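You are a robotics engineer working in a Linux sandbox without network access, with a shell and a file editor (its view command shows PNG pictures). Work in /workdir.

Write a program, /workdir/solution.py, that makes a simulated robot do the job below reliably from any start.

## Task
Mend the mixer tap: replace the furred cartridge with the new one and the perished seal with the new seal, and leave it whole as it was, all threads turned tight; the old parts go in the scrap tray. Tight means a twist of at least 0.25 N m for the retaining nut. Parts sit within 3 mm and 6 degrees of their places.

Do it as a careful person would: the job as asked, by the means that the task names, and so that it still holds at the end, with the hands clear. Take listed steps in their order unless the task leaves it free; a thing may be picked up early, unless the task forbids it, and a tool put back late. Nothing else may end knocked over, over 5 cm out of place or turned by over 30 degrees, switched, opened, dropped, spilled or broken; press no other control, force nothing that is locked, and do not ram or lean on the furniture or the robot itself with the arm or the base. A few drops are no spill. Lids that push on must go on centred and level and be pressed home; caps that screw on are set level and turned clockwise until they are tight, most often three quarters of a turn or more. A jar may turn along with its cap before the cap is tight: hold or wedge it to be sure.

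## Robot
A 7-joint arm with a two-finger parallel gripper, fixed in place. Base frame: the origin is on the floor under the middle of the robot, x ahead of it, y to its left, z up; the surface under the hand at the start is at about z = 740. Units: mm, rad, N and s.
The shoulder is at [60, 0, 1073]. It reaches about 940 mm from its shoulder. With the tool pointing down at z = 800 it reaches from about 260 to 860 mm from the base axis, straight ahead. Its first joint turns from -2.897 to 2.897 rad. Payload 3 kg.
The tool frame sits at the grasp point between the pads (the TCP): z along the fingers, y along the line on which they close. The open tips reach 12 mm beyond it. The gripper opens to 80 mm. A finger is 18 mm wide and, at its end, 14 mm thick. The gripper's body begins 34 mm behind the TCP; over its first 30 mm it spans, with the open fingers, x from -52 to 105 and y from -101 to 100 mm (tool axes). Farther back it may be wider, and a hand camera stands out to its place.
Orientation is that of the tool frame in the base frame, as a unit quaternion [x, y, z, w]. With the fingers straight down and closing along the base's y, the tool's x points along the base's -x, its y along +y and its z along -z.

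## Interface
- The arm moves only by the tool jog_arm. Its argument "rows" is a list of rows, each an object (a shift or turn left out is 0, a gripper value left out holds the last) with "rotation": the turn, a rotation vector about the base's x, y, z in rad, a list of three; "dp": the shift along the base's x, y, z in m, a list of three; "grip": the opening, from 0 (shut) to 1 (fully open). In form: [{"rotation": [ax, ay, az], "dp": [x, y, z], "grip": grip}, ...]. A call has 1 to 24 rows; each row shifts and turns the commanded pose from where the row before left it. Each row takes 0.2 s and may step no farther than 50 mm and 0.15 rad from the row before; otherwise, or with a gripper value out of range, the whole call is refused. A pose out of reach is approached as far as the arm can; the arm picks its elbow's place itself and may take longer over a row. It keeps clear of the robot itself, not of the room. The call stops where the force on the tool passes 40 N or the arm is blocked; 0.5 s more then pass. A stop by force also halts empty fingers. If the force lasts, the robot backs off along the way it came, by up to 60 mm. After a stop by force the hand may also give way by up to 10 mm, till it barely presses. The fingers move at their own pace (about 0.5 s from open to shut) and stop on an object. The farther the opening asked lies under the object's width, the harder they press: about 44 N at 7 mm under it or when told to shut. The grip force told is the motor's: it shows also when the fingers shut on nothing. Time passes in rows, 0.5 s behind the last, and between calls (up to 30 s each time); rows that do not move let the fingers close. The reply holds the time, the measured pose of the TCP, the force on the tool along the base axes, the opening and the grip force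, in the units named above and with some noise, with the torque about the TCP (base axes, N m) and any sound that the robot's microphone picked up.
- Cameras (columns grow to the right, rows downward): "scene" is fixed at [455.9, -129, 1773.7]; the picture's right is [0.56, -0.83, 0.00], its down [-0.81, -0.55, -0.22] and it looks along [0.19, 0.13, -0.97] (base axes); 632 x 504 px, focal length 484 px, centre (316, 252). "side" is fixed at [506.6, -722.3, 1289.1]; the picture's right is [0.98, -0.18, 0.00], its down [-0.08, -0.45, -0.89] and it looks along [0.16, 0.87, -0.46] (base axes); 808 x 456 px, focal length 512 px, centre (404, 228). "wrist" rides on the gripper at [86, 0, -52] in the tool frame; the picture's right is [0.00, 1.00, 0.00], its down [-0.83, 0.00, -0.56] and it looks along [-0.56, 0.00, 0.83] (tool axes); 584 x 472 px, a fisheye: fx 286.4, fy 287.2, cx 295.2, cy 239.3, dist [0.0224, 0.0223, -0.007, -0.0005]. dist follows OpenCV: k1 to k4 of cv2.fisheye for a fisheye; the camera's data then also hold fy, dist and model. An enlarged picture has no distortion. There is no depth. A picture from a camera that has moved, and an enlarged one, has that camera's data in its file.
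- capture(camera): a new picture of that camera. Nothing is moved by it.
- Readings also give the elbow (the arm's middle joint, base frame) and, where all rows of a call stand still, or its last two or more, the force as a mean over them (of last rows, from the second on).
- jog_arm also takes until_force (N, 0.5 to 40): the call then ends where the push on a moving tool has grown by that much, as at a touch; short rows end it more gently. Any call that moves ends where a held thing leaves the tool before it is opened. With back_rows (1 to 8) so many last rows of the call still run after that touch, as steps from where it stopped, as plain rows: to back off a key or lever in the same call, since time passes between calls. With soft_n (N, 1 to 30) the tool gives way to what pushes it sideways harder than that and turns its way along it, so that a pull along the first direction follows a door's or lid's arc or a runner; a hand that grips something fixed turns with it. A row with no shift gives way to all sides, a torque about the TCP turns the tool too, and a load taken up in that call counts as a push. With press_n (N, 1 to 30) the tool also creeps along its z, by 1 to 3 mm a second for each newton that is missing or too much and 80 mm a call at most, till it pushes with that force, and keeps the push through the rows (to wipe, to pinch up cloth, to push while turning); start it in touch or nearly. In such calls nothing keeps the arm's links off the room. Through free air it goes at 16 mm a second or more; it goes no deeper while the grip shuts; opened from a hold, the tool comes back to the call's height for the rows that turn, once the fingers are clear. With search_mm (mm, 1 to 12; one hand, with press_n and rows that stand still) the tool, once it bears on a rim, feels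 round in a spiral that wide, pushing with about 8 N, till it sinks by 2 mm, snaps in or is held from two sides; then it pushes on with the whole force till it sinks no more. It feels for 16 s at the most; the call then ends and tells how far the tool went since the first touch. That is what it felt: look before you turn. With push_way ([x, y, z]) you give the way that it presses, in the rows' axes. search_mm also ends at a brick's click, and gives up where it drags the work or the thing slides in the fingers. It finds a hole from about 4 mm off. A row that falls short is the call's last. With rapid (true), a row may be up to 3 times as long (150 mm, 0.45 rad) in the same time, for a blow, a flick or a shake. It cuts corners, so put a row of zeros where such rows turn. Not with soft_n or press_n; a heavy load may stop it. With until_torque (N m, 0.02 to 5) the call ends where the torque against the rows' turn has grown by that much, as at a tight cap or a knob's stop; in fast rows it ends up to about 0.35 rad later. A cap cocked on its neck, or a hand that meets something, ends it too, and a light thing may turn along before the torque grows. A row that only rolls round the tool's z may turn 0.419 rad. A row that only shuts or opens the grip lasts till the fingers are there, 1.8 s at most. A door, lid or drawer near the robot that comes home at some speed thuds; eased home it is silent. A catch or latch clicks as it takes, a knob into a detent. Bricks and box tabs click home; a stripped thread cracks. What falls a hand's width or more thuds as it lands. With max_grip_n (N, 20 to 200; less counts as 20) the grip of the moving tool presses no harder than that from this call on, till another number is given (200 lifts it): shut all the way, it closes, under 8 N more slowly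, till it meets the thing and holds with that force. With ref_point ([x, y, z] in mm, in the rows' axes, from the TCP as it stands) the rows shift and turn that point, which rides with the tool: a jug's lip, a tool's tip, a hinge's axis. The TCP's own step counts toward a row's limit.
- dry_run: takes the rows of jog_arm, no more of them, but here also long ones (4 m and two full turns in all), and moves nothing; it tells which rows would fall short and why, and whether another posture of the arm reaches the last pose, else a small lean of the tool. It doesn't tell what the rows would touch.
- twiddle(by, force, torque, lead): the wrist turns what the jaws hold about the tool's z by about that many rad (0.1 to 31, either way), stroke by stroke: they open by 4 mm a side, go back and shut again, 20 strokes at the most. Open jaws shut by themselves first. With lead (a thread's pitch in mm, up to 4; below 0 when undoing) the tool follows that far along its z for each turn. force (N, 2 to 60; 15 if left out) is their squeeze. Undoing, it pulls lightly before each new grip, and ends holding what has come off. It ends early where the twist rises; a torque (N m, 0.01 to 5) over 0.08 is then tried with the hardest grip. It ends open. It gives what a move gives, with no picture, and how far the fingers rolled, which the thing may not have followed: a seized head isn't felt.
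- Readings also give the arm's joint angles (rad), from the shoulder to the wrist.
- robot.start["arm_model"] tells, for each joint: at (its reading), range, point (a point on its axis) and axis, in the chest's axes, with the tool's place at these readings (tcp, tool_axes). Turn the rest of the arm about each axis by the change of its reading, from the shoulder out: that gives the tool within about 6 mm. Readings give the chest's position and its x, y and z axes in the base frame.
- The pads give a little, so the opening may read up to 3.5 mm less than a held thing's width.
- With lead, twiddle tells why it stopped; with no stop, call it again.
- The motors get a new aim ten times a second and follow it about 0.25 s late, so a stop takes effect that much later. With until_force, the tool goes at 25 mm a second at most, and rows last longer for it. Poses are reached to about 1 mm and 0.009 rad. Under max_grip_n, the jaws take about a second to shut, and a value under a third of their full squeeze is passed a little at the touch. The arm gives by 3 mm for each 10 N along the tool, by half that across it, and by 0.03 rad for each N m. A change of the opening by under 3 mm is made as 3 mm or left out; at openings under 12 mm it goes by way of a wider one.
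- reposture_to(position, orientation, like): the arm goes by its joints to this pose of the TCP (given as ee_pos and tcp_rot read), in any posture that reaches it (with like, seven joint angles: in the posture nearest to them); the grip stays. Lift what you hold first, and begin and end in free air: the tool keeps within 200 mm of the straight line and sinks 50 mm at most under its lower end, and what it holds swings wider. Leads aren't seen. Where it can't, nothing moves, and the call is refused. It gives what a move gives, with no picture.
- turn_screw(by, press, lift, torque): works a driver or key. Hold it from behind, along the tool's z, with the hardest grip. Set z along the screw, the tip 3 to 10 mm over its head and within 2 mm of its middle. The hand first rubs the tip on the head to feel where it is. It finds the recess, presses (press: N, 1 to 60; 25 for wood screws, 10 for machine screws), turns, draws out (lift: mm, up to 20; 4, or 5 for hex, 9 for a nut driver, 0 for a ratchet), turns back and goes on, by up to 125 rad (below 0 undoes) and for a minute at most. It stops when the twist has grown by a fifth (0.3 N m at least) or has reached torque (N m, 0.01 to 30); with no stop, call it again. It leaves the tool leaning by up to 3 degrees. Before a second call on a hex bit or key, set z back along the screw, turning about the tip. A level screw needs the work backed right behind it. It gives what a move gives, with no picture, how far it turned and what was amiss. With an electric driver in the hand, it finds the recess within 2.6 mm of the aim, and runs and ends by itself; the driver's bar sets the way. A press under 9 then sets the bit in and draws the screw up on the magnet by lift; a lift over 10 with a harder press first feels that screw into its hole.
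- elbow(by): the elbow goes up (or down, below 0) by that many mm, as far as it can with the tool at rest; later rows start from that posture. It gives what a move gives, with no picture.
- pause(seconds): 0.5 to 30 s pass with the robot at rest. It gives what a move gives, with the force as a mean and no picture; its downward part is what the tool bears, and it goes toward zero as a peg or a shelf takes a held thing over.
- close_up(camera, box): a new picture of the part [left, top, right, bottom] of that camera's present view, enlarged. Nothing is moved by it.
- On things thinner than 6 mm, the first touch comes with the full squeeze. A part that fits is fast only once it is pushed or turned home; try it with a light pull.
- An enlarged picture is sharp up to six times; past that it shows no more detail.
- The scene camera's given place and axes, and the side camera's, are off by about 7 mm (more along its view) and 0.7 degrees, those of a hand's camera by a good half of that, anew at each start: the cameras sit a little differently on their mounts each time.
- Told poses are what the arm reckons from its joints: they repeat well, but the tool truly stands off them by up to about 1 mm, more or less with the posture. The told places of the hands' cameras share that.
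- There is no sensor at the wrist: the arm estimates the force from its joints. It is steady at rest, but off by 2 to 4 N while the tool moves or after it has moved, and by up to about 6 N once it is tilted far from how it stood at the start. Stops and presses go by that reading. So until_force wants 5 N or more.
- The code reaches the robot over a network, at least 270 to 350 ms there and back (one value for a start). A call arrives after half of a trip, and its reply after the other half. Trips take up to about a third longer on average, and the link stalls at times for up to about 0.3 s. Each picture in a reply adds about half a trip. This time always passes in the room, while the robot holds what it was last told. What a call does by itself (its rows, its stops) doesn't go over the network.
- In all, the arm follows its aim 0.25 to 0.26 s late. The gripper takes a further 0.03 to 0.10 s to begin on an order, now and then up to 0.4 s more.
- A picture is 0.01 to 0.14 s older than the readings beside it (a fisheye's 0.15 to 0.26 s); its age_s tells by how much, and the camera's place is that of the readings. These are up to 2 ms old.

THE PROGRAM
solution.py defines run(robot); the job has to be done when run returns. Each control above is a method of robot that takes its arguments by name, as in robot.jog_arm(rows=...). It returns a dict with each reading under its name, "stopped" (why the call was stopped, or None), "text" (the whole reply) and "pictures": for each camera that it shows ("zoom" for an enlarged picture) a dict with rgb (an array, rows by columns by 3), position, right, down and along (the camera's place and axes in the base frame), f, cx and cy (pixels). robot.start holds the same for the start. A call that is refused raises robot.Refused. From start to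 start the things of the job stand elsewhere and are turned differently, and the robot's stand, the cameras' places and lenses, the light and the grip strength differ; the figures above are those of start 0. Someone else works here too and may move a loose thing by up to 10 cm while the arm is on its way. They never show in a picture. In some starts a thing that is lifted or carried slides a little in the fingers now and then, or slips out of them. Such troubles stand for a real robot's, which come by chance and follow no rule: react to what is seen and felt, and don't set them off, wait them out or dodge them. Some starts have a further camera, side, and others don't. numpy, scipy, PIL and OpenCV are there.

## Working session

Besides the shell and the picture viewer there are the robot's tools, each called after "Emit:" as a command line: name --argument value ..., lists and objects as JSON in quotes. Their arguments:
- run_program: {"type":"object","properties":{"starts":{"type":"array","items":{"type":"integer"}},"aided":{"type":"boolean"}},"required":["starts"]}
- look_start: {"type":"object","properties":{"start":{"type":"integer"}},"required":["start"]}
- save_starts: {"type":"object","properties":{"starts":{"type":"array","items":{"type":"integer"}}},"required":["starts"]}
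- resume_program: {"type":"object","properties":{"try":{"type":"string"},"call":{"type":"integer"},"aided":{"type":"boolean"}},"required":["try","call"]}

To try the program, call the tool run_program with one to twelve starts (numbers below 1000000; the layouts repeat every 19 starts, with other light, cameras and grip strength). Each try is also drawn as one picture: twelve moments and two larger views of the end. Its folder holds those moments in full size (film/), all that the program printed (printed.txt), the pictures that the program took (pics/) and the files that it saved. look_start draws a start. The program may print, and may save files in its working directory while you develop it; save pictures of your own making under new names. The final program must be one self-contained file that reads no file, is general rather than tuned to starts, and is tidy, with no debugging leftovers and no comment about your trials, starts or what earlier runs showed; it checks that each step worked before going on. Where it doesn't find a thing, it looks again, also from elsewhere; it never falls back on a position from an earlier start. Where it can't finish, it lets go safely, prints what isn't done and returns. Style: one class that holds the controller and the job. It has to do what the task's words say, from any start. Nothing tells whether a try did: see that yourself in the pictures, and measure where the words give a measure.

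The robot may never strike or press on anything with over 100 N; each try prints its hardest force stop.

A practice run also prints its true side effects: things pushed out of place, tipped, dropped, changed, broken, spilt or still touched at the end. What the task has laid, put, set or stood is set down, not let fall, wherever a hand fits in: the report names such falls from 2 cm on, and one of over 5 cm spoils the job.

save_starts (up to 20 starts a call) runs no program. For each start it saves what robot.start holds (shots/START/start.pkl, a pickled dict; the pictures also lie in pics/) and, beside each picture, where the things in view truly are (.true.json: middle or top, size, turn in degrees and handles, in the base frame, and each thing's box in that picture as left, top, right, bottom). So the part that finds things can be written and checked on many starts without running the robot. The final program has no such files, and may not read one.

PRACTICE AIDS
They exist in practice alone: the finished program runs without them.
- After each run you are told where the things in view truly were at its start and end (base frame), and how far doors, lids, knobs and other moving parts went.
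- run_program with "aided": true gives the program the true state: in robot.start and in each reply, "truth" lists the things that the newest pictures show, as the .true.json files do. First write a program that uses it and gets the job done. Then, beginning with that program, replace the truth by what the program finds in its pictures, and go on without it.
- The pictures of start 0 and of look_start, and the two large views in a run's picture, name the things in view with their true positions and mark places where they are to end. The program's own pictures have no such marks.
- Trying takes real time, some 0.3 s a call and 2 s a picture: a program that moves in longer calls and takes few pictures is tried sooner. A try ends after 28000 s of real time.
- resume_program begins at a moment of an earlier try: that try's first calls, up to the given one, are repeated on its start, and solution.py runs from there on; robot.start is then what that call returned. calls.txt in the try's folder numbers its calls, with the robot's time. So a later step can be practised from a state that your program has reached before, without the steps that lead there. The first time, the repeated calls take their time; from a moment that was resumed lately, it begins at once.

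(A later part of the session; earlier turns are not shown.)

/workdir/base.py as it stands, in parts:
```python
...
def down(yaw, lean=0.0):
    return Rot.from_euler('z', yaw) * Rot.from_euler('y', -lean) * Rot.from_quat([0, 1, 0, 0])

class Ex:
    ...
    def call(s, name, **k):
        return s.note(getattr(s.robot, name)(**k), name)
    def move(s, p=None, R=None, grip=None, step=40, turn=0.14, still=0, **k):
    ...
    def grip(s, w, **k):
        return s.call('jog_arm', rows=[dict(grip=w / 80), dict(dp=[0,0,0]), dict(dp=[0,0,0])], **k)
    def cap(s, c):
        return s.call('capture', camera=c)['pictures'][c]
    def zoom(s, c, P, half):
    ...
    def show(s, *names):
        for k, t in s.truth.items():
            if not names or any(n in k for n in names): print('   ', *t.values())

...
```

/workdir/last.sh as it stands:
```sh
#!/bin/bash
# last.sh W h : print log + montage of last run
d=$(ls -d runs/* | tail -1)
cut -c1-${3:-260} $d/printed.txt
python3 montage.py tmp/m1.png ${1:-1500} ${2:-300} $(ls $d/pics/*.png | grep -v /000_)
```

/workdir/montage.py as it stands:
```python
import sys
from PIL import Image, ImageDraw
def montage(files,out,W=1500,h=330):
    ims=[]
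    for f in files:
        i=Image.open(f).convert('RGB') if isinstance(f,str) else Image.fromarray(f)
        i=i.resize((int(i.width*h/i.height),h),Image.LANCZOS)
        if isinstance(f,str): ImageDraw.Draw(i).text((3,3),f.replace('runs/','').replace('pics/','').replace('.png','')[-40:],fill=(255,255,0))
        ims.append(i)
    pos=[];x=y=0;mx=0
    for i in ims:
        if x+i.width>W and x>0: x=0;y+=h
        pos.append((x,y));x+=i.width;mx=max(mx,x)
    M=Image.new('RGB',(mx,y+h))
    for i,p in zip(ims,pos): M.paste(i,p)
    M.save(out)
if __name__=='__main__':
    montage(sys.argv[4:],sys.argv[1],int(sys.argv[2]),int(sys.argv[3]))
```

Emit:
resume_program --try "008_start0" --call 79 --aided true

```text
start 0: the program ran to its end; ended at 251 s after 36 calls; force stops 0; side effects: none; picture: runs/010_start0/film.png
truly, at the start (base frame, mm): new cartridge middle [637.0, -55.0, 776.0], turned 141.0 degrees; new seal middle [639.0, -239.0, 765.0], turned -99.0 degrees; trim dome middle [738.0, 40.0, 873.0], turned -90.0 degrees; mixer handle middle [709.0, 40.0, 902.0], turned -90.0 degrees; scrap top [763.0, 310.0, 744.0], turned -92.0 degrees; spares block middle [643.0, -211.0, 753.0], turned -99.0 degrees
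truly, at the end (base frame, mm): new cartridge middle [637.0, -55.0, 776.0], turned 141.0 degrees; new seal middle [639.0, -239.0, 765.0], turned -99.0 degrees; retaining nut middle [540.0, -31.0, 750.0], turned 142.0 degrees; trim dome middle [540.0, 60.0, 755.0], turned -90.0 degrees; mixer handle middle [553.0, 180.0, 747.0], turned -90.0 degrees; furred cartridge middle [764.0, 335.0, 780.0], turned -90.0 degrees; perished seal middle [764.0, 284.0, 746.0], turned -71.0 degrees; scrap top [764.0, 308.0, 744.0], turned -92.0 degrees; tap leaflet middle [943.0, -34.0, 873.0], turned -81.0 degrees; scrap tray middle [764.0, 308.0, 754.0], turned -92.0 degrees; spares block middle [643.0, -211.0, 753.0], turned -99.0 degrees
arm t 221.1 [737.3, 39.4, 883.9] [0.1, -0.1, 0.1] j7 0.059 F [-0.5, 0.5, 1.9] T [0.24, -0.05, 0.03] w 40.0 ff 0.0
jog_arm t 222.8 [737.3, 39.4, 883.9] [0.1, -0.1, 0.1] j7 0.059 F [-0.4, 0.4, 1.9] T [0.24, -0.05, 0.03] w 15.7 ff 43.7 mean force: [-0.49, 0.43, 1.85]
jog_arm t 224.2 [737.3, 39.4, 884.8] [0.1, -0.1, 0.1] j7 0.059 F [-0.4, 0.4, 1.2] T [0.19, -0.05, -0.01] w 15.7 ff 43.9 mean force: [-0.49, 0.38, 1.28]
jog_arm t 225.6 [737.2, 39.5, 886.9] [0.1, -0.1, 0.1] j7 0.059 F [-0.1, 0.6, 0.8] T [0.18, -0.04, -0.06] w 15.7 ff 44.0 mean force: [-0.12, 0.63, 0.79]
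jog_arm t 227.0 [737.1, 39.4, 887.6] [0.1, -0.1, 0.1] j7 0.059 F [0.2, 0.7, 0.8] T [0.19, 0.02, -0.03] w 15.7 ff 43.8 mean force: [0.24, 0.75, 0.78]
jog_arm t 228.4 [737.1, 39.4, 889.6] [0.1, -0.1, 0.1] j7 0.059 F [0.6, 0.6, 0.7] T [0.21, 0.03, -0.04] w 15.7 ff 44.5 mean force: [0.51, 0.58, 0.74]
jog_arm t 229.8 [737.2, 39.2, 891.4] [0.1, -0.1, 0.1] j7 0.059 F [0.5, 0.7, 0.7] T [0.16, 0.02, 0.03] w 15.7 ff 43.5 mean force: [0.45, 0.74, 0.75]
jog_arm t 231.2 [737.2, 39.3, 892.3] [0.1, -0.1, 0.1] j7 0.059 F [0.4, 0.7, 0.6] T [0.13, -0.02, 0.03] w 15.7 ff 43.9 mean force: [0.39, 0.71, 0.67]
jog_arm t 234.1 [737.8, 39.4, 939.6] [0.1, -0.1, 0.1] j7 0.059 F [-1.0, 0.4, 0.6] T [0.11, 0.01, 0.04] w 15.7 ff 44.1
jog_arm t 237.8 [762.5, 334.6, 940.2] [0.1, -0.2, 0.0] j7 0.466 F [-0.1, 0.5, 0.9] T [0.03, 0.08, -0.07] w 15.7 ff 44.5
jog_arm t 239.6 [762.4, 334.5, 810.1] [0.1, -0.2, 0.1] j7 0.468 F [-0.3, 1.0, 0.1] T [0.08, -0.01, 0.09] w 15.7 ff 43.9
jog_arm t 241.9 [762.8, 335.0, 793.8] [0.1, -0.2, 0.1] j7 0.468 F [0.3, 0.9, 2.3] T [0.06, 0.18, 0.02] w 15.7 ff 43.8 stopped in row 8: the force on the tool changed by as much as was aske
jog_arm t 243.5 [762.8, 335.0, 793.8] [0.1, -0.1, 0.1] j7 0.468 F [0.2, 0.8, 1.9] T [0.08, 0.18, 0.02] w 39.7 ff 0.0 mean force: [0.21, 0.88, 1.96]
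jog_arm t 244.8 [762.7, 334.9, 860.5] [0.1, -0.2, 0.1] j7 0.468 F [0.5, 2.4, 1.5] T [-0.17, 0.0, -0.11] w 39.7 ff 0.0
    new cartridge [637.0, -55.0, 776.0] [25.0, 25.0, 72.0] 141.0 0 [740.0, 812.0]
    furred cartridge [764.0, 335.0, 780.0] [25.0, 25.0, 72.0] -90.0 0 [744.0, 816.0]
jog_arm t 246.5 [762.2, 334.6, 939.6] [0.1, -0.2, 0.1] j7 0.464 F [-0.3, 1.0, -0.7] T [-0.02, -0.02, 0.02] w 39.7 ff 0.0
jog_arm t 248.9 [738.0, 39.2, 940.0] [0.2, -0.2, 0.2] j7 0.054 F [0.0, 1.5, 1.2] T [0.04, -0.03, -0.11] w 39.7 ff 0.1
jog_arm t 250.1 [777.5, 39.5, 920.3] [0.1, -0.1, 0.1] j7 0.054 F [0.3, 1.3, 1.0] T [0.01, -0.01, 0.07] w 39.7 ff 0.1
```

```bash
cd /workdir && ./last.sh 1600 300 | head -22
```

```text
start t 195.6 [737.7, 40.2, 950.1] [0.1, -0.1, 0.1] j7 0.061 F [1.3, 0.3, 0.4] T [0.25, 0.14, 0.06] w 59.8 ff 0.1 13.41 times; it has an f, cx and cy of its own
jog_arm t 198.0 [737.9, 40.0, 881.5] [0.1, -0.1, 0.1] j7 0.061 F [-0.2, 1.2, 0.7] T [0.05, 0.01, 0.27] w 44.8 ff 0.0
jog_arm t 200.4 [737.8, 39.9, 881.5] [0.1, -0.1, 0.1] j7 0.061 F [-0.2, 1.2, 0.6] T [0.04, 0.02, 0.27] w 26.6 ff 16.6 mean force: [-0.24, 1.22, 0.58]
jog_arm t 201.8 [738.0, 39.7, 883.1] [0.1, -0.1, 0.1] j7 0.061 F [0.0, 1.2, 0.4] T [0.04, -0.03, 0.24] w 26.6 ff 16.7 mean force: [-0.01, 1.17, 0.38]
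jog_arm t 203.2 [737.9, 39.8, 885.2] [0.1, -0.1, 0.1] j7 0.061 F [-0.2, 0.8, 0.1] T [0.06, -0.07, 0.17] w 26.6 ff 17.1 mean force: [-0.19, 0.83, 0.18]
jog_arm t 205.0 [738.2, 40.2, 934.6] [0.1, -0.1, 0.1] j7 0.061 F [0.6, 1.1, 0.6] T [0.11, -0.03, 0.09] w 26.2 ff 21.7
jog_arm t 207.7 [763.2, 284.7, 934.5] [0.1, -0.1, 0.0] j7 0.408 F [-0.8, 0.6, 0.4] T [0.26, 0.04, -0.17] w 26.2 ff 21.1
jog_arm t 209.7 [763.1, 285.8, 769.9] [0.1, -0.2, 0.1] j7 0.412 F [0.0, 1.0, 1.2] T [0.05, 0.11, -0.12] w 26.2 ff 22.2
jog_arm t 212.1 [763.5, 285.8, 756.1] [0.1, -0.1, 0.1] j7 0.412 F [0.4, 1.1, 2.3] T [0.03, 0.09, -0.04] w 26.2 ff 21.5 stopped in row 7: the force on the tool changed by as much as was aske
jog_arm t 213.7 [763.4, 285.8, 756.1] [0.1, -0.1, 0.1] j7 0.412 F [0.6, 1.3, 1.4] T [0.04, 0.07, -0.05] w 40.0 ff 0.0 mean force: [0.57, 1.29, 1.51]
jog_arm t 215.1 [763.0, 284.8, 819.4] [0.1, -0.2, 0.1] j7 0.41 F [1.3, 0.9, 1.2] T [-0.02, -0.02, -0.21] w 40.0 ff 0.1
    new seal [639.0, -239.0, 765.0] [28.0, 28.0, 5.0] -99.0 0 [763.0, 768.0]
    perished seal [764.0, 284.0, 746.0] [28.0, 28.0, 5.0] -71.0 0 [744.0, 749.0]
jog_arm t 216.9 [762.7, 284.6, 939.7] [0.1, -0.1, 0.1] j7 0.405 F [-0.1, 1.2, 0.6] T [0.24, 0.11, -0.01] w 40.0 ff 0.1
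jog_arm t 219.1 [737.3, 40.2, 939.6] [0.2, -0.2, 0.2] j7 0.056 F [0.4, 1.7, 1.2] T [-0.04, 0.03, 0.06] w 40.0 ff 0.0
jog_arm t 221.1 [737.3, 39.4, 883.9] [0.1, -0.1, 0.1] j7 0.059 F [-0.5, 0.5, 1.9] T [0.24, -0.05, 0.03] w 40.0 ff 0.0
jog_arm t 222.8 [737.3, 39.4, 883.9] [0.1, -0.1, 0.1] j7 0.059 F [-0.4, 0.4, 1.9] T [0.24, -0.05, 0.03] w 15.7 ff 43.7 mean force: [-0.49, 0.43, 1.85]
jog_arm t 224.2 [737.3, 39.4, 884.8] [0.1, -0.1, 0.1] j7 0.059 F [-0.4, 0.4, 1.2] T [0.19, -0.05, -0.01] w 15.7 ff 43.9 mean force: [-0.49, 0.38, 1.28]
jog_arm t 225.6 [737.2, 39.5, 886.9] [0.1, -0.1, 0.1] j7 0.059 F [-0.1, 0.6, 0.8] T [0.18, -0.04, -0.06] w 15.7 ff 44.0 mean force: [-0.12, 0.63, 0.79]
jog_arm t 227.0 [737.1, 39.4, 887.6] [0.1, -0.1, 0.1] j7 0.059 F [0.2, 0.7, 0.8] T [0.19, 0.02, -0.03] w 15.7 ff 43.8 mean force: [0.24, 0.75, 0.78]
jog_arm t 228.4 [737.1, 39.4, 889.6] [0.1, -0.1, 0.1] j7 0.059 F [0.6, 0.6, 0.7] T [0.21, 0.03, -0.04] w 15.7 ff 44.5 mean force: [0.51, 0.58, 0.74]
jog_arm t 229.8 [737.2, 39.2, 891.4] [0.1, -0.1, 0.1] j7 0.059 F [0.5, 0.7, 0.7] T [0.16, 0.02, 0.03] w 15.7 ff 43.5 mean force: [0.45, 0.74, 0.75]
```

View /workdir/tmp/m1.png

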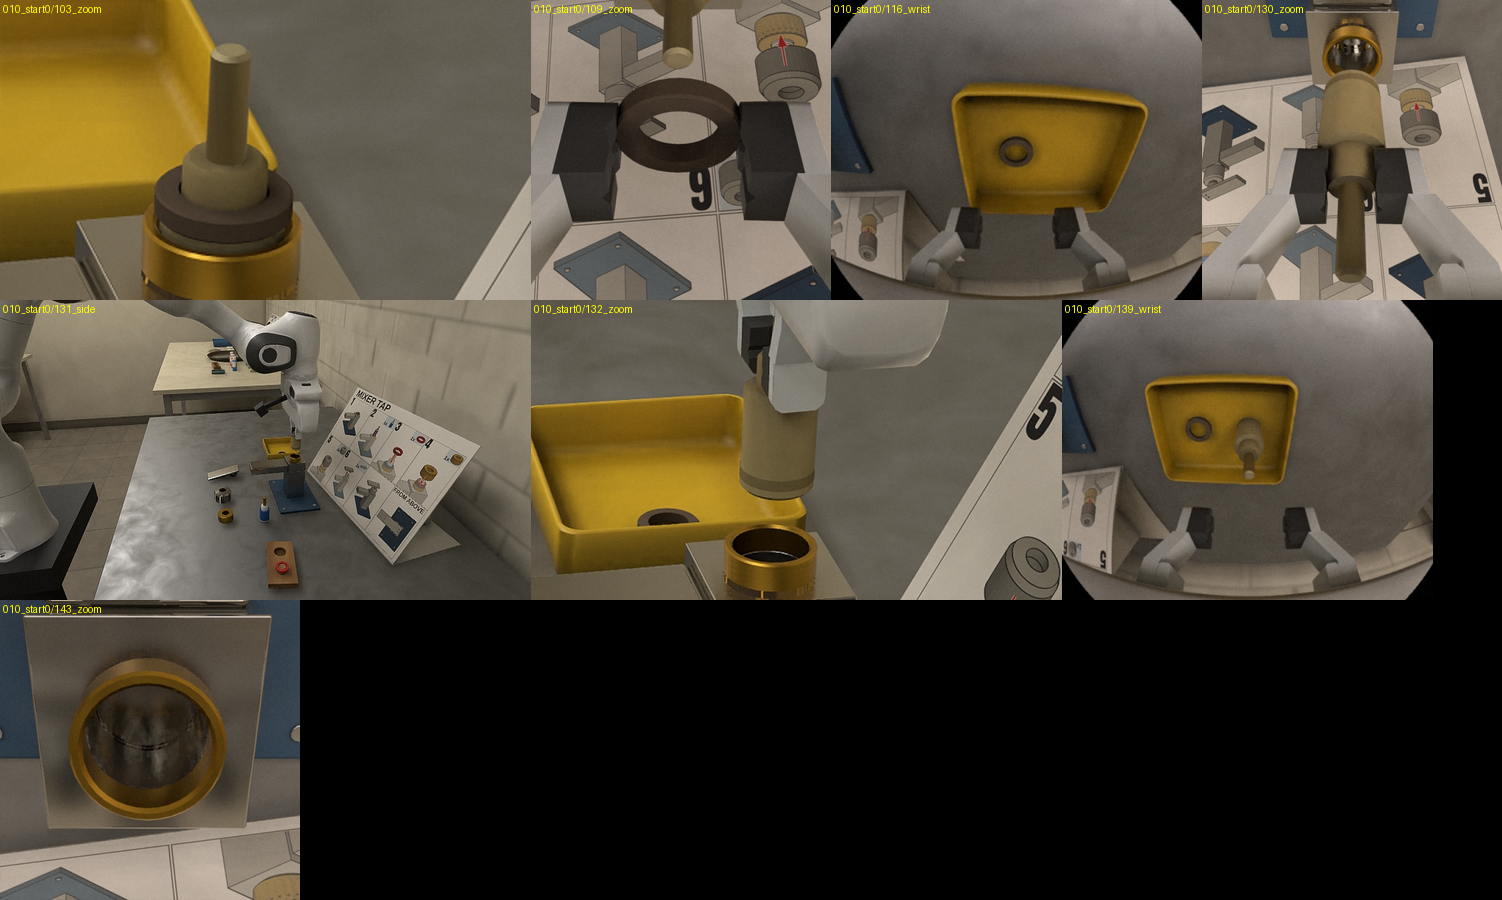

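```bash
cd /workdir && tail -1 runs/010_start0/calls.txt; cat > step.py <<'E'
def run(robot):
    e = Ex(robot)
    A = np.array([738.,40])
    e.move([637,-55,930], down(1.2), grip=45)
    e.move([637,-55,850]); e.cap('wrist')
    e.move([637,-55,790], step=10, until_force=8)
    e.grip(0)
    e.move([637,-55,940], step=20)
    e.move([A[0], A[1], 940], down(0))
    e.move([A[0], A[1], 925])
    e.zoom('wrist', e.p-[0,0,25], 50)
    e.move([A[0], A[1], 880], step=3, until_force=6)
    e.show('new cart')
    e.grip(40)
    e.move([A[0], A[1], 940])
    e.zoom('wrist', [*A, 880], 30); e.show('new cart')
    e.move([639,-239,940]); e.move([639,-239,810]); e.zoom('wrist', [639,-239,765], 30)
    e.move([639,-239,773], step=10)
    e.grip(0, max_grip_n=20)
    e.move([639,-239,930], step=20)
    e.move([A[0], A[1], 930]); e.zoom('wrist', e.p-[0,0,10], 30); e.show('new seal')
    e.move([A[0], A[1], 876], step=3, until_force=6)
    e.grip(40)
    e.move([A[0], A[1], 940])
    e.zoom('wrist', [*A, 880], 30); e.show('new')
    e.move([540,-31,940], grip=60); e.move([540,-31,780]); e.move([540,-31,755], step=10)
    e.grip(0, max_grip_n=200)
    e.move([540,-31,935], step=20)
    e.move([A[0], A[1], 935]); e.zoom('wrist', e.p-[0,0,10], 40)
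    e.move([A[0], A[1], 872], step=3, until_force=6)
    e.zoom('side', [*A, 880], 40); e.show('new','nut')
E
cat base.py step.py > solution.py
```

```text
115 250.4 s close_up
```

Emit:
resume_program --try "010_start0" --call 115 --aided true

```text
start 0: the program crashed; ended at 284 s after 19 calls; force stops 0; side effects: none; picture: runs/011_start0/film.png
truly, at the start (base frame, mm): new cartridge middle [637.0, -55.0, 776.0], turned 141.0 degrees; new seal middle [639.0, -239.0, 765.0], turned -99.0 degrees; trim dome middle [738.0, 40.0, 873.0], turned -90.0 degrees; mixer handle middle [709.0, 40.0, 902.0], turned -90.0 degrees; scrap top [763.0, 310.0, 744.0], turned -92.0 degrees; spares block middle [643.0, -211.0, 753.0], turned -99.0 degrees
truly, at the end (base frame, mm): new cartridge middle [738.0, 40.0, 870.0], turned 73.0 degrees; new seal middle [638.0, -239.0, 765.0], turned -112.0 degrees; retaining nut middle [540.0, -31.0, 750.0], turned 142.0 degrees; trim dome middle [540.0, 60.0, 755.0], turned -90.0 degrees; mixer handle middle [553.0, 180.0, 747.0], turned -90.0 degrees; furred cartridge middle [763.0, 336.0, 780.0], turned -90.0 degrees; perished seal middle [764.0, 283.0, 746.0], turned -90.0 degrees; scrap top [763.0, 308.0, 744.0], turned -92.0 degrees; spares block middle [643.0, -212.0, 753.0], turned -99.0 degrees; tap leaflet middle [943.0, -34.0, 873.0], turned -81.0 degrees
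0.6, 2.0] T [0.1, -0.04, 0.13] w 44.5 ff 0.1
jog_arm t 259.3 [637.1, -54.7, 789.6] [68.7, -0.2, -0.1] j7 -1.194 F [0.1, 0.6, 1.9] T [0.1, -0.04, 0.13] w 15.4 ff 44.2 mean force: [0.01, 0.53, 1.93]
jog_arm t 261.7 [637.1, -55.1, 940.2] [68.8, -0.1, -0.1] j7 -1.25 F [1.1, 1.1, 0.1] T [0.18, 0.05, -0.02] w 15.4 ff 44.0
jog_arm t 264.3 [738.4, 41.0, 939.9] [0.5, -0.1, -0.2] j7 0.07 F [0.2, 0.4, -0.3] T [0.12, -0.08, 0.13] w 15.4 ff 44.4
jog_arm t 265.4 [737.8, 40.6, 925.5] [0.1, -0.2, -0.2] j7 0.077 F [0.6, 0.4, 0.0] T [0.18, 0.08, -0.01] w 15.4 ff 43.9
jog_arm t 269.9 [738.2, 40.5, 883.5] [0.1, -0.2, -0.2] j7 0.079 F [-0.4, -1.0, 1.8] T [0.25, 0.14, 0.0] w 15.4 ff 44.0 stopped in row 15: the force on the tool changed by as much as was ask
    new cartridge [738.0, 40.0, 870.0] [25.0, 25.0, 72.0] 73.0 0 [834.0, 906.0]
jog_arm t 271.5 [738.3, 40.5, 883.5] [0.1, -0.2, -0.2] j7 0.079 F [-0.1, -1.0, 1.4] T [0.25, 0.14, 0.0] w 40.3 ff 0.0 mean force: [-0.12, -1.0, 1.41]
jog_arm t 272.7 [737.7, 40.3, 938.8] [0.1, -0.1, -0.2] j7 0.075 F [0.1, 0.9, -0.5] T [0.05, -0.12, -0.02] w 40.3 ff 0.0
    new cartridge [738.0, 40.0, 870.0] [25.0, 25.0, 72.0] 73.0 0 [834.0, 906.0]
jog_arm t 275.6 [638.7, -239.1, 939.8] [0.2, -0.2, -0.1] j7 -0.419 F [1.0, 1.3, 1.3] T [0.09, -0.07, -0.01] w 40.3 ff 0.0
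jog_arm t 277.3 [638.3, -239.2, 809.5] [0.1, -0.1, -0.2] j7 -0.431 F [0.4, 1.0, 1.5] T [0.1, 0.11, -0.01] w 40.3 ff 0.0
jog_arm t 279.4 [638.8, -239.3, 773.1] [0.1, -0.1, -0.2] j7 -0.435 F [1.0, 0.5, 1.7] T [0.1, 0.11, 0.1] w 40.3 ff 0.1
jog_arm t 281.6 [638.6, -239.3, 773.1] [0.1, -0.2, -0.2] j7 -0.435 F [0.8, 0.5, 1.6] T [0.09, 0.11, 0.1] w 26.6 ff 16.8 mean force: [0.89, 0.53, 1.68]
jog_arm t 283.6 [638.3, -238.8, 887.0] [0.1, -0.2, -0.2] j7 -0.422 F [0.8, 1.2, 0.9] T [-0.01, 0.11, 0.0] w 18.6 ff 0.0 stopped in row 6: the held thing left the tool; the commanded pose is 
Traceback (most recent call last):
  File "solution.py", line 85, in run
    e.move([639,-239,930], step=20)
    ~~~~~~^^^^^^^^^^^^^^^^^^^^^^^^^
  File "solution.py", line 36, in move
    assert 'as much as was asked' in r['stopped'], r['stopped']
           ^^^^^^^^^^^^^^^^^^^^^^^^^^^^^^^^^^^^^^
AssertionError: stopped in row 6: the held thing left the tool; the commanded pose is now the measured one
```

```bash
cd /workdir && ./last.sh 1600 300 | head -22
```

```text
start t 250.0 [777.4, 39.8, 919.7] [0.1, 0.0, 0.1] j7 0.054 F [0.5, 0.2, 0.5] T [-0.02, -0.08, 0.09] w 39.7 ff 0.2 3.63 times; it has an f, cx and cy of its own
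jog_arm t 252.8 [637.3, -54.8, 929.2] [68.9, -0.2, -0.0] j7 -1.25 F [0.4, 1.0, 0.0] T [0.1, -0.11, 0.08] w 44.5 ff 0.0
jog_arm t 254.0 [637.3, -54.9, 849.8] [68.8, -0.2, -0.1] j7 -1.218 F [1.1, 1.2, 1.7] T [-0.11, 0.05, 0.01] w 44.5 ff 0.1
jog_arm t 257.7 [637.2, -54.6, 789.4] [68.8, -0.2, -0.1] j7 -1.194 F [-0.1, 0.6, 2.0] T [0.1, -0.04, 0.13] w 44.5 ff 0.1
jog_arm t 259.3 [637.1, -54.7, 789.6] [68.7, -0.2, -0.1] j7 -1.194 F [0.1, 0.6, 1.9] T [0.1, -0.04, 0.13] w 15.4 ff 44.2 mean force: [0.01, 0.53, 1.93]
jog_arm t 261.7 [637.1, -55.1, 940.2] [68.8, -0.1, -0.1] j7 -1.25 F [1.1, 1.1, 0.1] T [0.18, 0.05, -0.02] w 15.4 ff 44.0
jog_arm t 264.3 [738.4, 41.0, 939.9] [0.5, -0.1, -0.2] j7 0.07 F [0.2, 0.4, -0.3] T [0.12, -0.08, 0.13] w 15.4 ff 44.4
jog_arm t 265.4 [737.8, 40.6, 925.5] [0.1, -0.2, -0.2] j7 0.077 F [0.6, 0.4, 0.0] T [0.18, 0.08, -0.01] w 15.4 ff 43.9
jog_arm t 269.9 [738.2, 40.5, 883.5] [0.1, -0.2, -0.2] j7 0.079 F [-0.4, -1.0, 1.8] T [0.25, 0.14, 0.0] w 15.4 ff 44.0 stopped in row 15: the force on the tool changed by as much as was ask
    new cartridge [738.0, 40.0, 870.0] [25.0, 25.0, 72.0] 73.0 0 [834.0, 906.0]
jog_arm t 271.5 [738.3, 40.5, 883.5] [0.1, -0.2, -0.2] j7 0.079 F [-0.1, -1.0, 1.4] T [0.25, 0.14, 0.0] w 40.3 ff 0.0 mean force: [-0.12, -1.0, 1.41]
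jog_arm t 272.7 [737.7, 40.3, 938.8] [0.1, -0.1, -0.2] j7 0.075 F [0.1, 0.9, -0.5] T [0.05, -0.12, -0.02] w 40.3 ff 0.0
    new cartridge [738.0, 40.0, 870.0] [25.0, 25.0, 72.0] 73.0 0 [834.0, 906.0]
jog_arm t 275.6 [638.7, -239.1, 939.8] [0.2, -0.2, -0.1] j7 -0.419 F [1.0, 1.3, 1.3] T [0.09, -0.07, -0.01] w 40.3 ff 0.0
jog_arm t 277.3 [638.3, -239.2, 809.5] [0.1, -0.1, -0.2] j7 -0.431 F [0.4, 1.0, 1.5] T [0.1, 0.11, -0.01] w 40.3 ff 0.0
jog_arm t 279.4 [638.8, -239.3, 773.1] [0.1, -0.1, -0.2] j7 -0.435 F [1.0, 0.5, 1.7] T [0.1, 0.11, 0.1] w 40.3 ff 0.1
jog_arm t 281.6 [638.6, -239.3, 773.1] [0.1, -0.2, -0.2] j7 -0.435 F [0.8, 0.5, 1.6] T [0.09, 0.11, 0.1] w 26.6 ff 16.8 mean force: [0.89, 0.53, 1.68]
jog_arm t 283.6 [638.3, -238.8, 887.0] [0.1, -0.2, -0.2] j7 -0.422 F [0.8, 1.2, 0.9] T [-0.01, 0.11, 0.0] w 18.6 ff 0.0 stopped in row 6: the held thing left the tool; the commanded pose is 
Traceback (most recent call last):
```

View /workdir/tmp/m1.png

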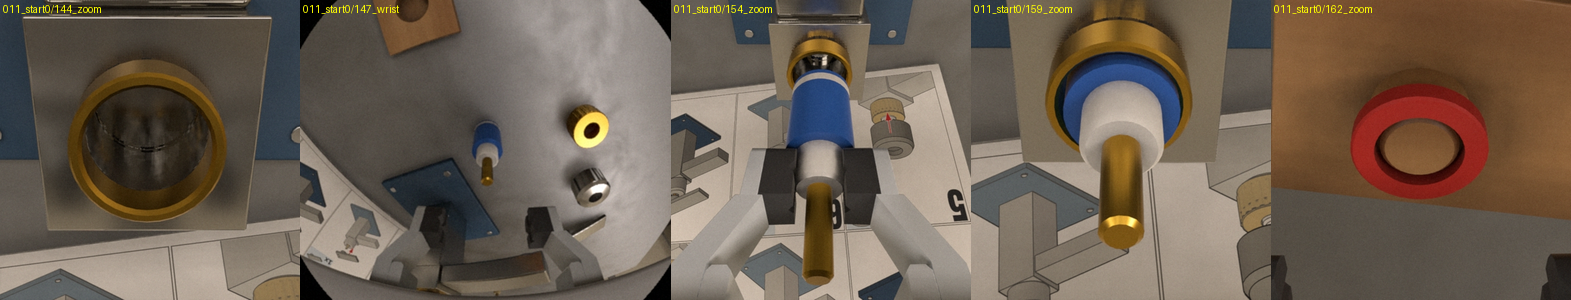

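```bash
cd /workdir && tail -3 runs/011_start0/calls.txt; cat > step.py <<'E'
def run(robot):
    e = Ex(robot)
    A = np.array([738.,40])
    def pick(P, w, top, **k):
        for i in range(3):
            e.move([P[0],P[1],P[2]+30], grip=w); e.move(P, step=10); e.grip(0, **k)
            try: return e.move([P[0],P[1],top], step=20)
            except AssertionError: pass
    pick([639,-239,774], 42, 930, max_grip_n=200)
    e.move([A[0], A[1], 930]); e.zoom('wrist', e.p-[0,0,10], 30); e.show('new seal')
    e.move([A[0], A[1], 876], step=3, until_force=6)
    e.grip(40)
    e.move([A[0], A[1], 940])
    e.zoom('wrist', [*A, 880], 30); e.show('new')
    e.move([540,-31,940], grip=60)
    pick([540,-31,755], 60, 935)
    e.move([A[0], A[1], 935]); e.zoom('wrist', e.p-[0,0,10], 40)
    e.move([A[0], A[1], 872], step=3, until_force=6)
    e.zoom('side', [*A, 880], 40); e.show('new','nut')
    for i in range(3):
        e.call('twiddle', by=25, force=20, lead=1.5, torque=0.4)
        e.zoom('side', [*A, 880], 40); e.show('new','nut')
        if e.r['stopped']: break
    print(e.r['text'])
E
cat base.py step.py > solution.py
```

```text
132 279.4 s jog_arm
133 281.6 s jog_arm
134 283.6 s jog_arm
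```

Emit:
resume_program --try "011_start0" --call 131 --aided true

```text
start 0: the program ran to its end; ended at 405 s after 24 calls; force stops 0; side effects: none; picture: runs/012_start0/film.png
truly, at the start (base frame, mm): new cartridge middle [637.0, -55.0, 776.0], turned 141.0 degrees; new seal middle [639.0, -239.0, 765.0], turned -99.0 degrees; trim dome middle [738.0, 40.0, 873.0], turned -90.0 degrees; mixer handle middle [709.0, 40.0, 902.0], turned -90.0 degrees; scrap top [763.0, 310.0, 744.0], turned -92.0 degrees; spares block middle [643.0, -211.0, 753.0], turned -99.0 degrees
truly, at the end (base frame, mm): new cartridge middle [738.0, 40.0, 870.0], turned 73.0 degrees; retaining nut middle [738.0, 40.0, 870.0], turned 125.0 degrees; trim dome middle [540.0, 60.0, 755.0], turned -90.0 degrees; mixer handle middle [553.0, 180.0, 747.0], turned -90.0 degrees; furred cartridge middle [763.0, 336.0, 780.0], turned -90.0 degrees; perished seal middle [764.0, 283.0, 746.0], turned -90.0 degrees; scrap top [763.0, 308.0, 744.0], turned -92.0 degrees; tap leaflet middle [943.0, -34.0, 873.0], turned -81.0 degrees; scrap tray middle [763.0, 308.0, 754.0], turned -92.0 degrees; spares block middle [643.0, -212.0, 753.0], turned -99.0 degrees
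, 2.1] T [0.05, 0.16, -0.1] w 60.2 ff 0.0
jog_arm t 298.6 [539.0, -30.8, 784.6] [0.1, -0.1, -0.3] j7 -0.063 F [-0.4, 0.9, 0.6] T [0.14, 0.06, 0.1] w 60.2 ff 0.0
jog_arm t 300.0 [539.6, -30.4, 755.4] [0.1, -0.1, -0.3] j7 -0.061 F [1.3, 1.4, 1.8] T [0.02, 0.16, 0.07] w 60.2 ff 0.0
jog_arm t 301.6 [539.5, -30.4, 755.4] [0.1, -0.2, -0.3] j7 -0.061 F [1.4, 1.4, 1.8] T [0.01, 0.16, 0.07] w 37.8 ff 44.2 mean force: [1.36, 1.36, 1.77]
jog_arm t 304.3 [539.1, -30.5, 934.7] [0.1, -0.1, -0.3] j7 -0.059 F [0.6, 1.6, 0.0] T [-0.06, 0.26, 0.04] w 37.8 ff 44.0
jog_arm t 306.4 [737.3, 40.3, 934.7] [0.1, -0.2, -0.2] j7 0.073 F [-0.5, 1.4, 0.5] T [0.08, -0.08, 0.03] w 37.8 ff 43.8
jog_arm t 311.8 [737.1, 40.1, 879.5] [0.1, -0.1, -0.3] j7 0.075 F [1.1, 1.0, 1.4] T [0.05, 0.12, -0.08] w 37.8 ff 44.1 stopped in row 20: the force on the tool changed by as much as was ask
    new cartridge [738.0, 40.0, 870.0] [25.0, 25.0, 72.0] 73.0 0 [834.0, 906.0]
    new seal [739.0, 40.0, 872.0] [28.0, 28.0, 5.0] -100.0 0 [870.0, 875.0]
    retaining nut [738.0, 40.0, 874.0] [39.0, 39.0, 20.0] 142.0 0 [865.0, 884.0]
twiddle t 378.4 [737.9, 40.1, 874.8] [-120.8, 0.6, 0.4] j7 1.988 F [0.1, 1.1, 1.6] T [0.12, -0.18, 0.09] w 58.2 ff 0.1 mean force: [0.04, 1.08, 1.59] fingers rolled: 17.802 strokes: 7
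    new cartridge [738.0, 40.0, 870.0] [25.0, 25.0, 72.0] 73.0 0 [834.0, 906.0]
    new seal [739.0, 40.0, 872.0] [28.0, 28.0, 5.0] -100.0 0 [870.0, 875.0]
    retaining nut [738.0, 40.0, 870.0] [39.0, 39.0, 20.0] -160.0 0 [860.0, 880.0]
twiddle t 404.4 [738.0, 40.0, 874.0] [15.8, 0.6, -0.1] j7 -0.185 F [0.6, 2.2, 0.7] T [-0.06, -0.11, 0.01] w 58.2 ff 0.1 mean force: [0.37, 2.16, 0.71] fingers rolled: 1.763 strokes: 3 stopped: the twist at the wrist rose to the torque asked for
    new cartridge [738.0, 40.0, 870.0] [25.0, 25.0, 72.0] 73.0 0 [834.0, 906.0]
    new seal [739.0, 40.0, 872.0] [28.0, 28.0, 5.0] -100.0 0 [870.0, 875.0]
    retaining nut [738.0, 40.0, 870.0] [39.0, 39.0, 20.0] 125.0 0 [860.0, 879.0]
clock: 404.4
ee_pos: [738.0, 40.0, 874.0]
tcp_rot: [-0.137, 0.99, 0.0, -0.005]
contact_force: [0.6, 2.2, 0.7]
mean force: [0.37, 2.16, 0.71]
torque: [-0.06, -0.11, 0.01]
gripper_width: 58.2
finger_force: 0.1
joint angles: [0.003, 0.635, 0.065, 1.674, -0.051, 0.845, -0.185]
elbow: [313.9, 6.1, 1278.9]
chest position: [-0.1, -0.1, 1072.9]
chest axes: [[1.0, 0.0, 0.0], [0.0, 1.0, 0.0], [0.0, 0.0, 1.0]]
fingers rolled: 1.763
strokes: 3
stopped: the twist at the wrist rose to the torque asked for
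```

```bash
cd /workdir && ./last.sh 1600 300 | head -12
```

```text
start t 277.6 [638.3, -238.9, 809.4] [0.1, -0.2, -0.2] j7 -0.431 F [0.3, 0.9, 1.6] T [0.11, 0.11, -0.01] w 40.3 ff 0.0 4.13 times; it has an f, cx and cy of its own
jog_arm t 278.8 [639.7, -239.3, 804.5] [0.1, -0.2, -0.2] j7 -0.431 F [1.2, 1.0, 2.0] T [0.14, 0.34, -0.01] w 40.3 ff 0.0
jog_arm t 280.2 [639.6, -239.1, 774.2] [0.1, -0.2, -0.2] j7 -0.435 F [0.6, 0.4, 0.9] T [-0.02, 0.12, 0.19] w 40.3 ff 0.0
jog_arm t 281.8 [639.4, -239.0, 774.2] [0.1, -0.2, -0.2] j7 -0.435 F [0.6, 0.4, 0.9] T [-0.02, 0.11, 0.21] w 25.9 ff 44.1 mean force: [0.62, 0.43, 0.83]
jog_arm t 284.2 [639.0, -239.2, 929.9] [0.1, -0.1, -0.2] j7 -0.417 F [0.5, 0.9, 1.2] T [0.25, -0.04, 0.09] w 25.9 ff 44.1
jog_arm t 286.6 [739.0, 39.3, 930.4] [0.1, -0.2, -0.3] j7 0.073 F [0.7, 0.8, 0.8] T [0.1, 0.2, -0.02] w 25.9 ff 43.7
    new seal [738.0, 40.0, 922.0] [28.0, 28.0, 5.0] -100.0 2 [919.0, 925.0]
jog_arm t 291.8 [739.4, 39.7, 880.6] [0.1, -0.1, -0.3] j7 0.075 F [-0.2, 1.7, 1.4] T [0.18, 0.08, 0.12] w 25.9 ff 43.9 stopped in row 18: the force on the tool changed by as much as was ask
jog_arm t 293.3 [738.9, 40.7, 880.8] [0.1, -0.1, -0.2] j7 0.077 F [0.0, 1.3, 0.7] T [0.21, 0.08, 0.1] w 40.0 ff 0.1 mean force: [-0.02, 1.44, 0.79]
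jog_arm t 294.6 [737.5, 40.5, 940.1] [0.1, -0.2, -0.2] j7 0.073 F [0.2, 0.8, 0.2] T [0.06, 0.16, 0.08] w 40.0 ff 0.0
    new cartridge [738.0, 40.0, 870.0] [25.0, 25.0, 72.0] 73.0 0 [834.0, 906.0]
    new seal [739.0, 40.0, 872.0] [28.0, 28.0, 5.0] -100.0 0 [870.0, 875.0]
```

View /workdir/tmp/m1.png

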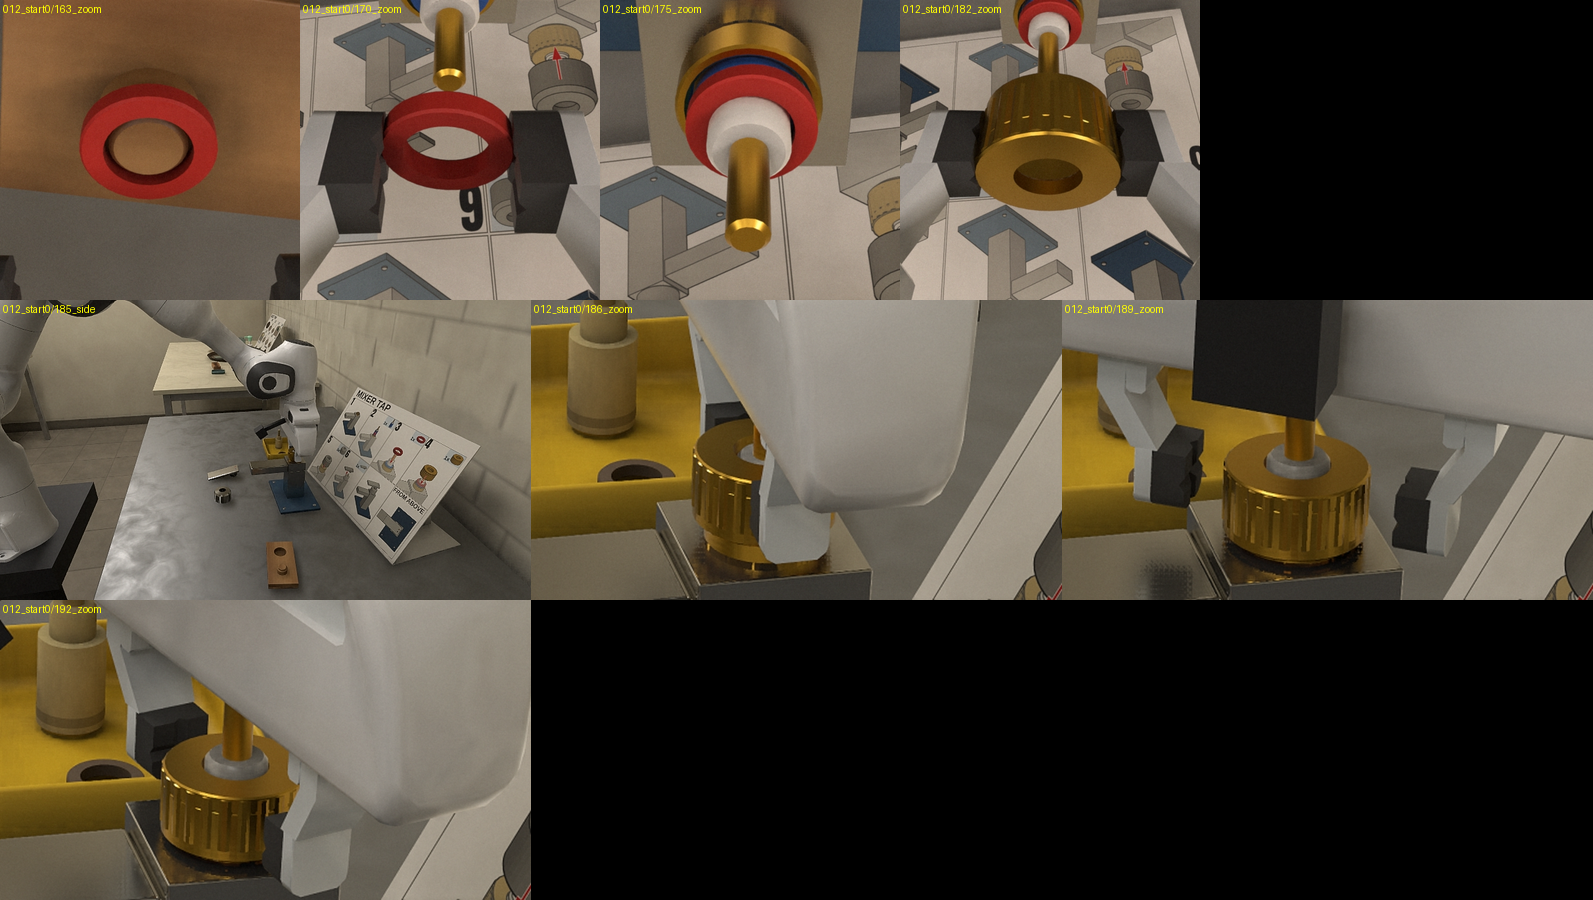

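```bash
cd /workdir && tail -6 runs/012_start0/calls.txt; cat > step.py <<'E'
def run(robot):
    e = Ex(robot)
    A = np.array([738.,40])
    e.move([*A,876], down(0.5)); e.grip(0)
    for i in range(5): e.move(R=down(0.5-0.04*(i+1)), still=2)
    for i in range(8): e.move(R=down(0.3+0.2*(i+1)), still=2)
    for i in range(24):
        e.move(R=down(1.9-0.1*(i+1)), still=2)
        if abs(e.r['torque'][2])>0.9: break
    e.cap('wrist'); e.show('nut')
    e.grip(60)
    e.move([*A,940], down(0))
    def pick(P, w, top, **k):
        for i in range(3):
            e.move([P[0],P[1],P[2]+40], grip=w); e.move(P, step=10); e.grip(0, **k)
            try: return e.move([P[0],P[1],top], step=20)
            except AssertionError: pass
    e.move([540,60,940], grip=70)
    pick([540,60,758], 70, 935)
    e.move([*A, 935]); e.zoom('wrist', e.p-[0,0,10], 45)
    e.move([*A, 870], step=3, until_force=5)
    for i in range(5): e.move(e.c-[0,0,1.2], still=2)
    e.cap('wrist'); e.show('dome')
    e.move(e.p); e.grip(70); e.move([*A,940])
    e.move([579.7,179.7,940], down(0,np.radians(13)))
    pick([579.3,179.7,757.9], 60, 940)
    e.move([*A, 930], down(0)); e.zoom('side', [*A, 910], 40)
    e.move([*A, 900], step=3, until_force=5)
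    for i in range(7): e.move(e.c-[0,0,1.2], still=2)
    e.move(e.p); e.grip(70); e.move([*A,960]); e.cap('wrist'); e.show('handle')
E
cat base.py step.py > solution.py
```

```text
150 312.1 s capture
151 312.5 s close_up
152 378.4 s twiddle
153 378.7 s close_up
154 404.4 s twiddle
155 404.7 s close_up
```

Emit:
resume_program --try "012_start0" --call 155 --aided true

```text
start 0: the program ran to its end; ended at 514 s after 73 calls; force stops 0; side effects: none; picture: runs/013_start0/film.png
truly, at the start (base frame, mm): new cartridge middle [637.0, -55.0, 776.0], turned 141.0 degrees; new seal middle [639.0, -239.0, 765.0], turned -99.0 degrees; trim dome middle [738.0, 40.0, 873.0], turned -90.0 degrees; mixer handle middle [709.0, 40.0, 902.0], turned -90.0 degrees; scrap top [763.0, 310.0, 744.0], turned -92.0 degrees; spares block middle [643.0, -211.0, 753.0], turned -99.0 degrees
truly, at the end (base frame, mm): new cartridge middle [738.0, 40.0, 870.0], turned 72.0 degrees; retaining nut middle [738.0, 40.0, 870.0], turned 114.0 degrees; trim dome middle [738.0, 39.0, 874.0], turned -91.0 degrees; mixer handle middle [709.0, 40.0, 902.0], turned -90.0 degrees; furred cartridge middle [763.0, 336.0, 780.0], turned -90.0 degrees; perished seal middle [764.0, 283.0, 746.0], turned -90.0 degrees; scrap top [763.0, 308.0, 744.0], turned -92.0 degrees; tap leaflet middle [943.0, -34.0, 873.0], turned -81.0 degrees; scrap tray middle [763.0, 308.0, 754.0], turned -92.0 degrees; spares block middle [643.0, -212.0, 753.0], turned -99.0 degrees
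.3] T [0.09, 0.3, 0.01] w 70.4 ff 0.0
jog_arm t 486.7 [579.3, 180.1, 939.8] [0.1, -13.2, -0.2] j7 0.497 F [0.0, 0.2, 0.5] T [0.24, 0.05, -0.04] w 70.4 ff 0.0
jog_arm t 488.3 [579.0, 179.5, 797.6] [0.2, -13.0, 0.0] j7 0.642 F [-0.4, 0.3, 0.6] T [0.04, -0.03, 0.05] w 60.2 ff 0.1
jog_arm t 490.0 [579.2, 179.9, 757.7] [0.2, -13.0, 0.0] j7 0.668 F [-0.3, 0.5, 1.1] T [-0.06, -0.14, -0.34] w 60.2 ff 0.0
jog_arm t 491.6 [579.1, 179.8, 757.6] [0.2, -13.0, 0.0] j7 0.667 F [0.0, 0.0, 1.5] T [-0.05, -0.07, -0.29] w 38.4 ff 43.9 mean force: [-0.25, 0.53, 1.48]
jog_arm t 494.4 [578.7, 179.5, 940.0] [0.2, -13.0, 0.0] j7 0.489 F [0.2, 1.6, -1.2] T [0.07, -0.21, -0.22] w 38.4 ff 43.7
jog_arm t 496.4 [737.8, 39.1, 929.3] [0.2, 0.0, -0.0] j7 0.059 F [0.7, 1.2, 1.1] T [-0.09, 0.1, 0.13] w 38.4 ff 44.5
jog_arm t 499.3 [738.0, 39.8, 919.5] [0.2, 0.0, -0.0] j7 0.061 F [-0.2, 0.9, 1.6] T [0.05, 0.02, 0.07] w 38.4 ff 44.4 stopped in row 6: the force on the tool changed by as much as was aske
jog_arm t 500.7 [737.9, 39.6, 918.2] [0.2, 0.0, -0.0] j7 0.061 F [0.0, 0.4, 0.9] T [0.06, 0.04, 0.05] w 38.4 ff 44.2 mean force: [0.03, 0.46, 0.91]
jog_arm t 502.1 [737.8, 39.8, 916.9] [0.2, 0.0, -0.0] j7 0.061 F [0.0, 0.6, 0.8] T [-0.02, 0.07, 0.05] w 38.4 ff 44.4 mean force: [0.02, 0.66, 0.86]
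jog_arm t 503.5 [738.0, 39.9, 915.8] [0.2, 0.0, -0.0] j7 0.061 F [0.0, 0.6, 1.0] T [-0.01, 0.07, 0.03] w 38.4 ff 43.7 mean force: [0.05, 0.55, 1.05]
jog_arm t 504.9 [738.0, 40.0, 914.5] [0.2, 0.0, -0.0] j7 0.061 F [-0.3, 0.7, 1.2] T [-0.06, 0.09, 0.0] w 38.4 ff 43.5 mean force: [-0.22, 0.79, 1.19]
jog_arm t 506.4 [737.9, 39.9, 913.4] [0.2, 0.0, -0.0] j7 0.061 F [-0.3, 0.7, 1.3] T [-0.04, 0.11, -0.03] w 38.4 ff 43.9 mean force: [-0.33, 0.76, 1.34]
jog_arm t 507.8 [738.1, 39.6, 912.2] [0.2, 0.0, -0.0] j7 0.061 F [-0.5, 0.9, 1.1] T [-0.07, 0.08, -0.01] w 38.4 ff 44.0 mean force: [-0.54, 0.97, 1.12]
jog_arm t 509.2 [738.0, 40.0, 910.9] [0.2, 0.0, -0.0] j7 0.061 F [-0.6, 0.8, 0.8] T [-0.07, 0.1, -0.08] w 38.4 ff 44.3 mean force: [-0.53, 0.83, 0.83]
jog_arm t 510.2 [738.0, 40.0, 911.0] [0.2, 0.0, -0.0] j7 0.061 F [-0.6, 0.8, 0.8] T [-0.07, 0.09, -0.07] w 38.4 ff 43.6
jog_arm t 511.8 [738.0, 40.0, 911.0] [0.2, 0.0, -0.0] j7 0.061 F [-0.5, 0.7, 1.5] T [-0.06, 0.11, -0.07] w 70.4 ff 0.0 mean force: [-0.52, 0.74, 1.41]
jog_arm t 513.0 [737.9, 39.7, 959.9] [0.2, 0.0, -0.0] j7 0.061 F [0.2, 1.2, 0.4] T [0.03, 0.07, 0.04] w 70.4 ff 0.0
    mixer handle [709.0, 40.0, 902.0] [39.0, 98.0, 22.0] -90.0 6 [886.0, 918.0]
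```

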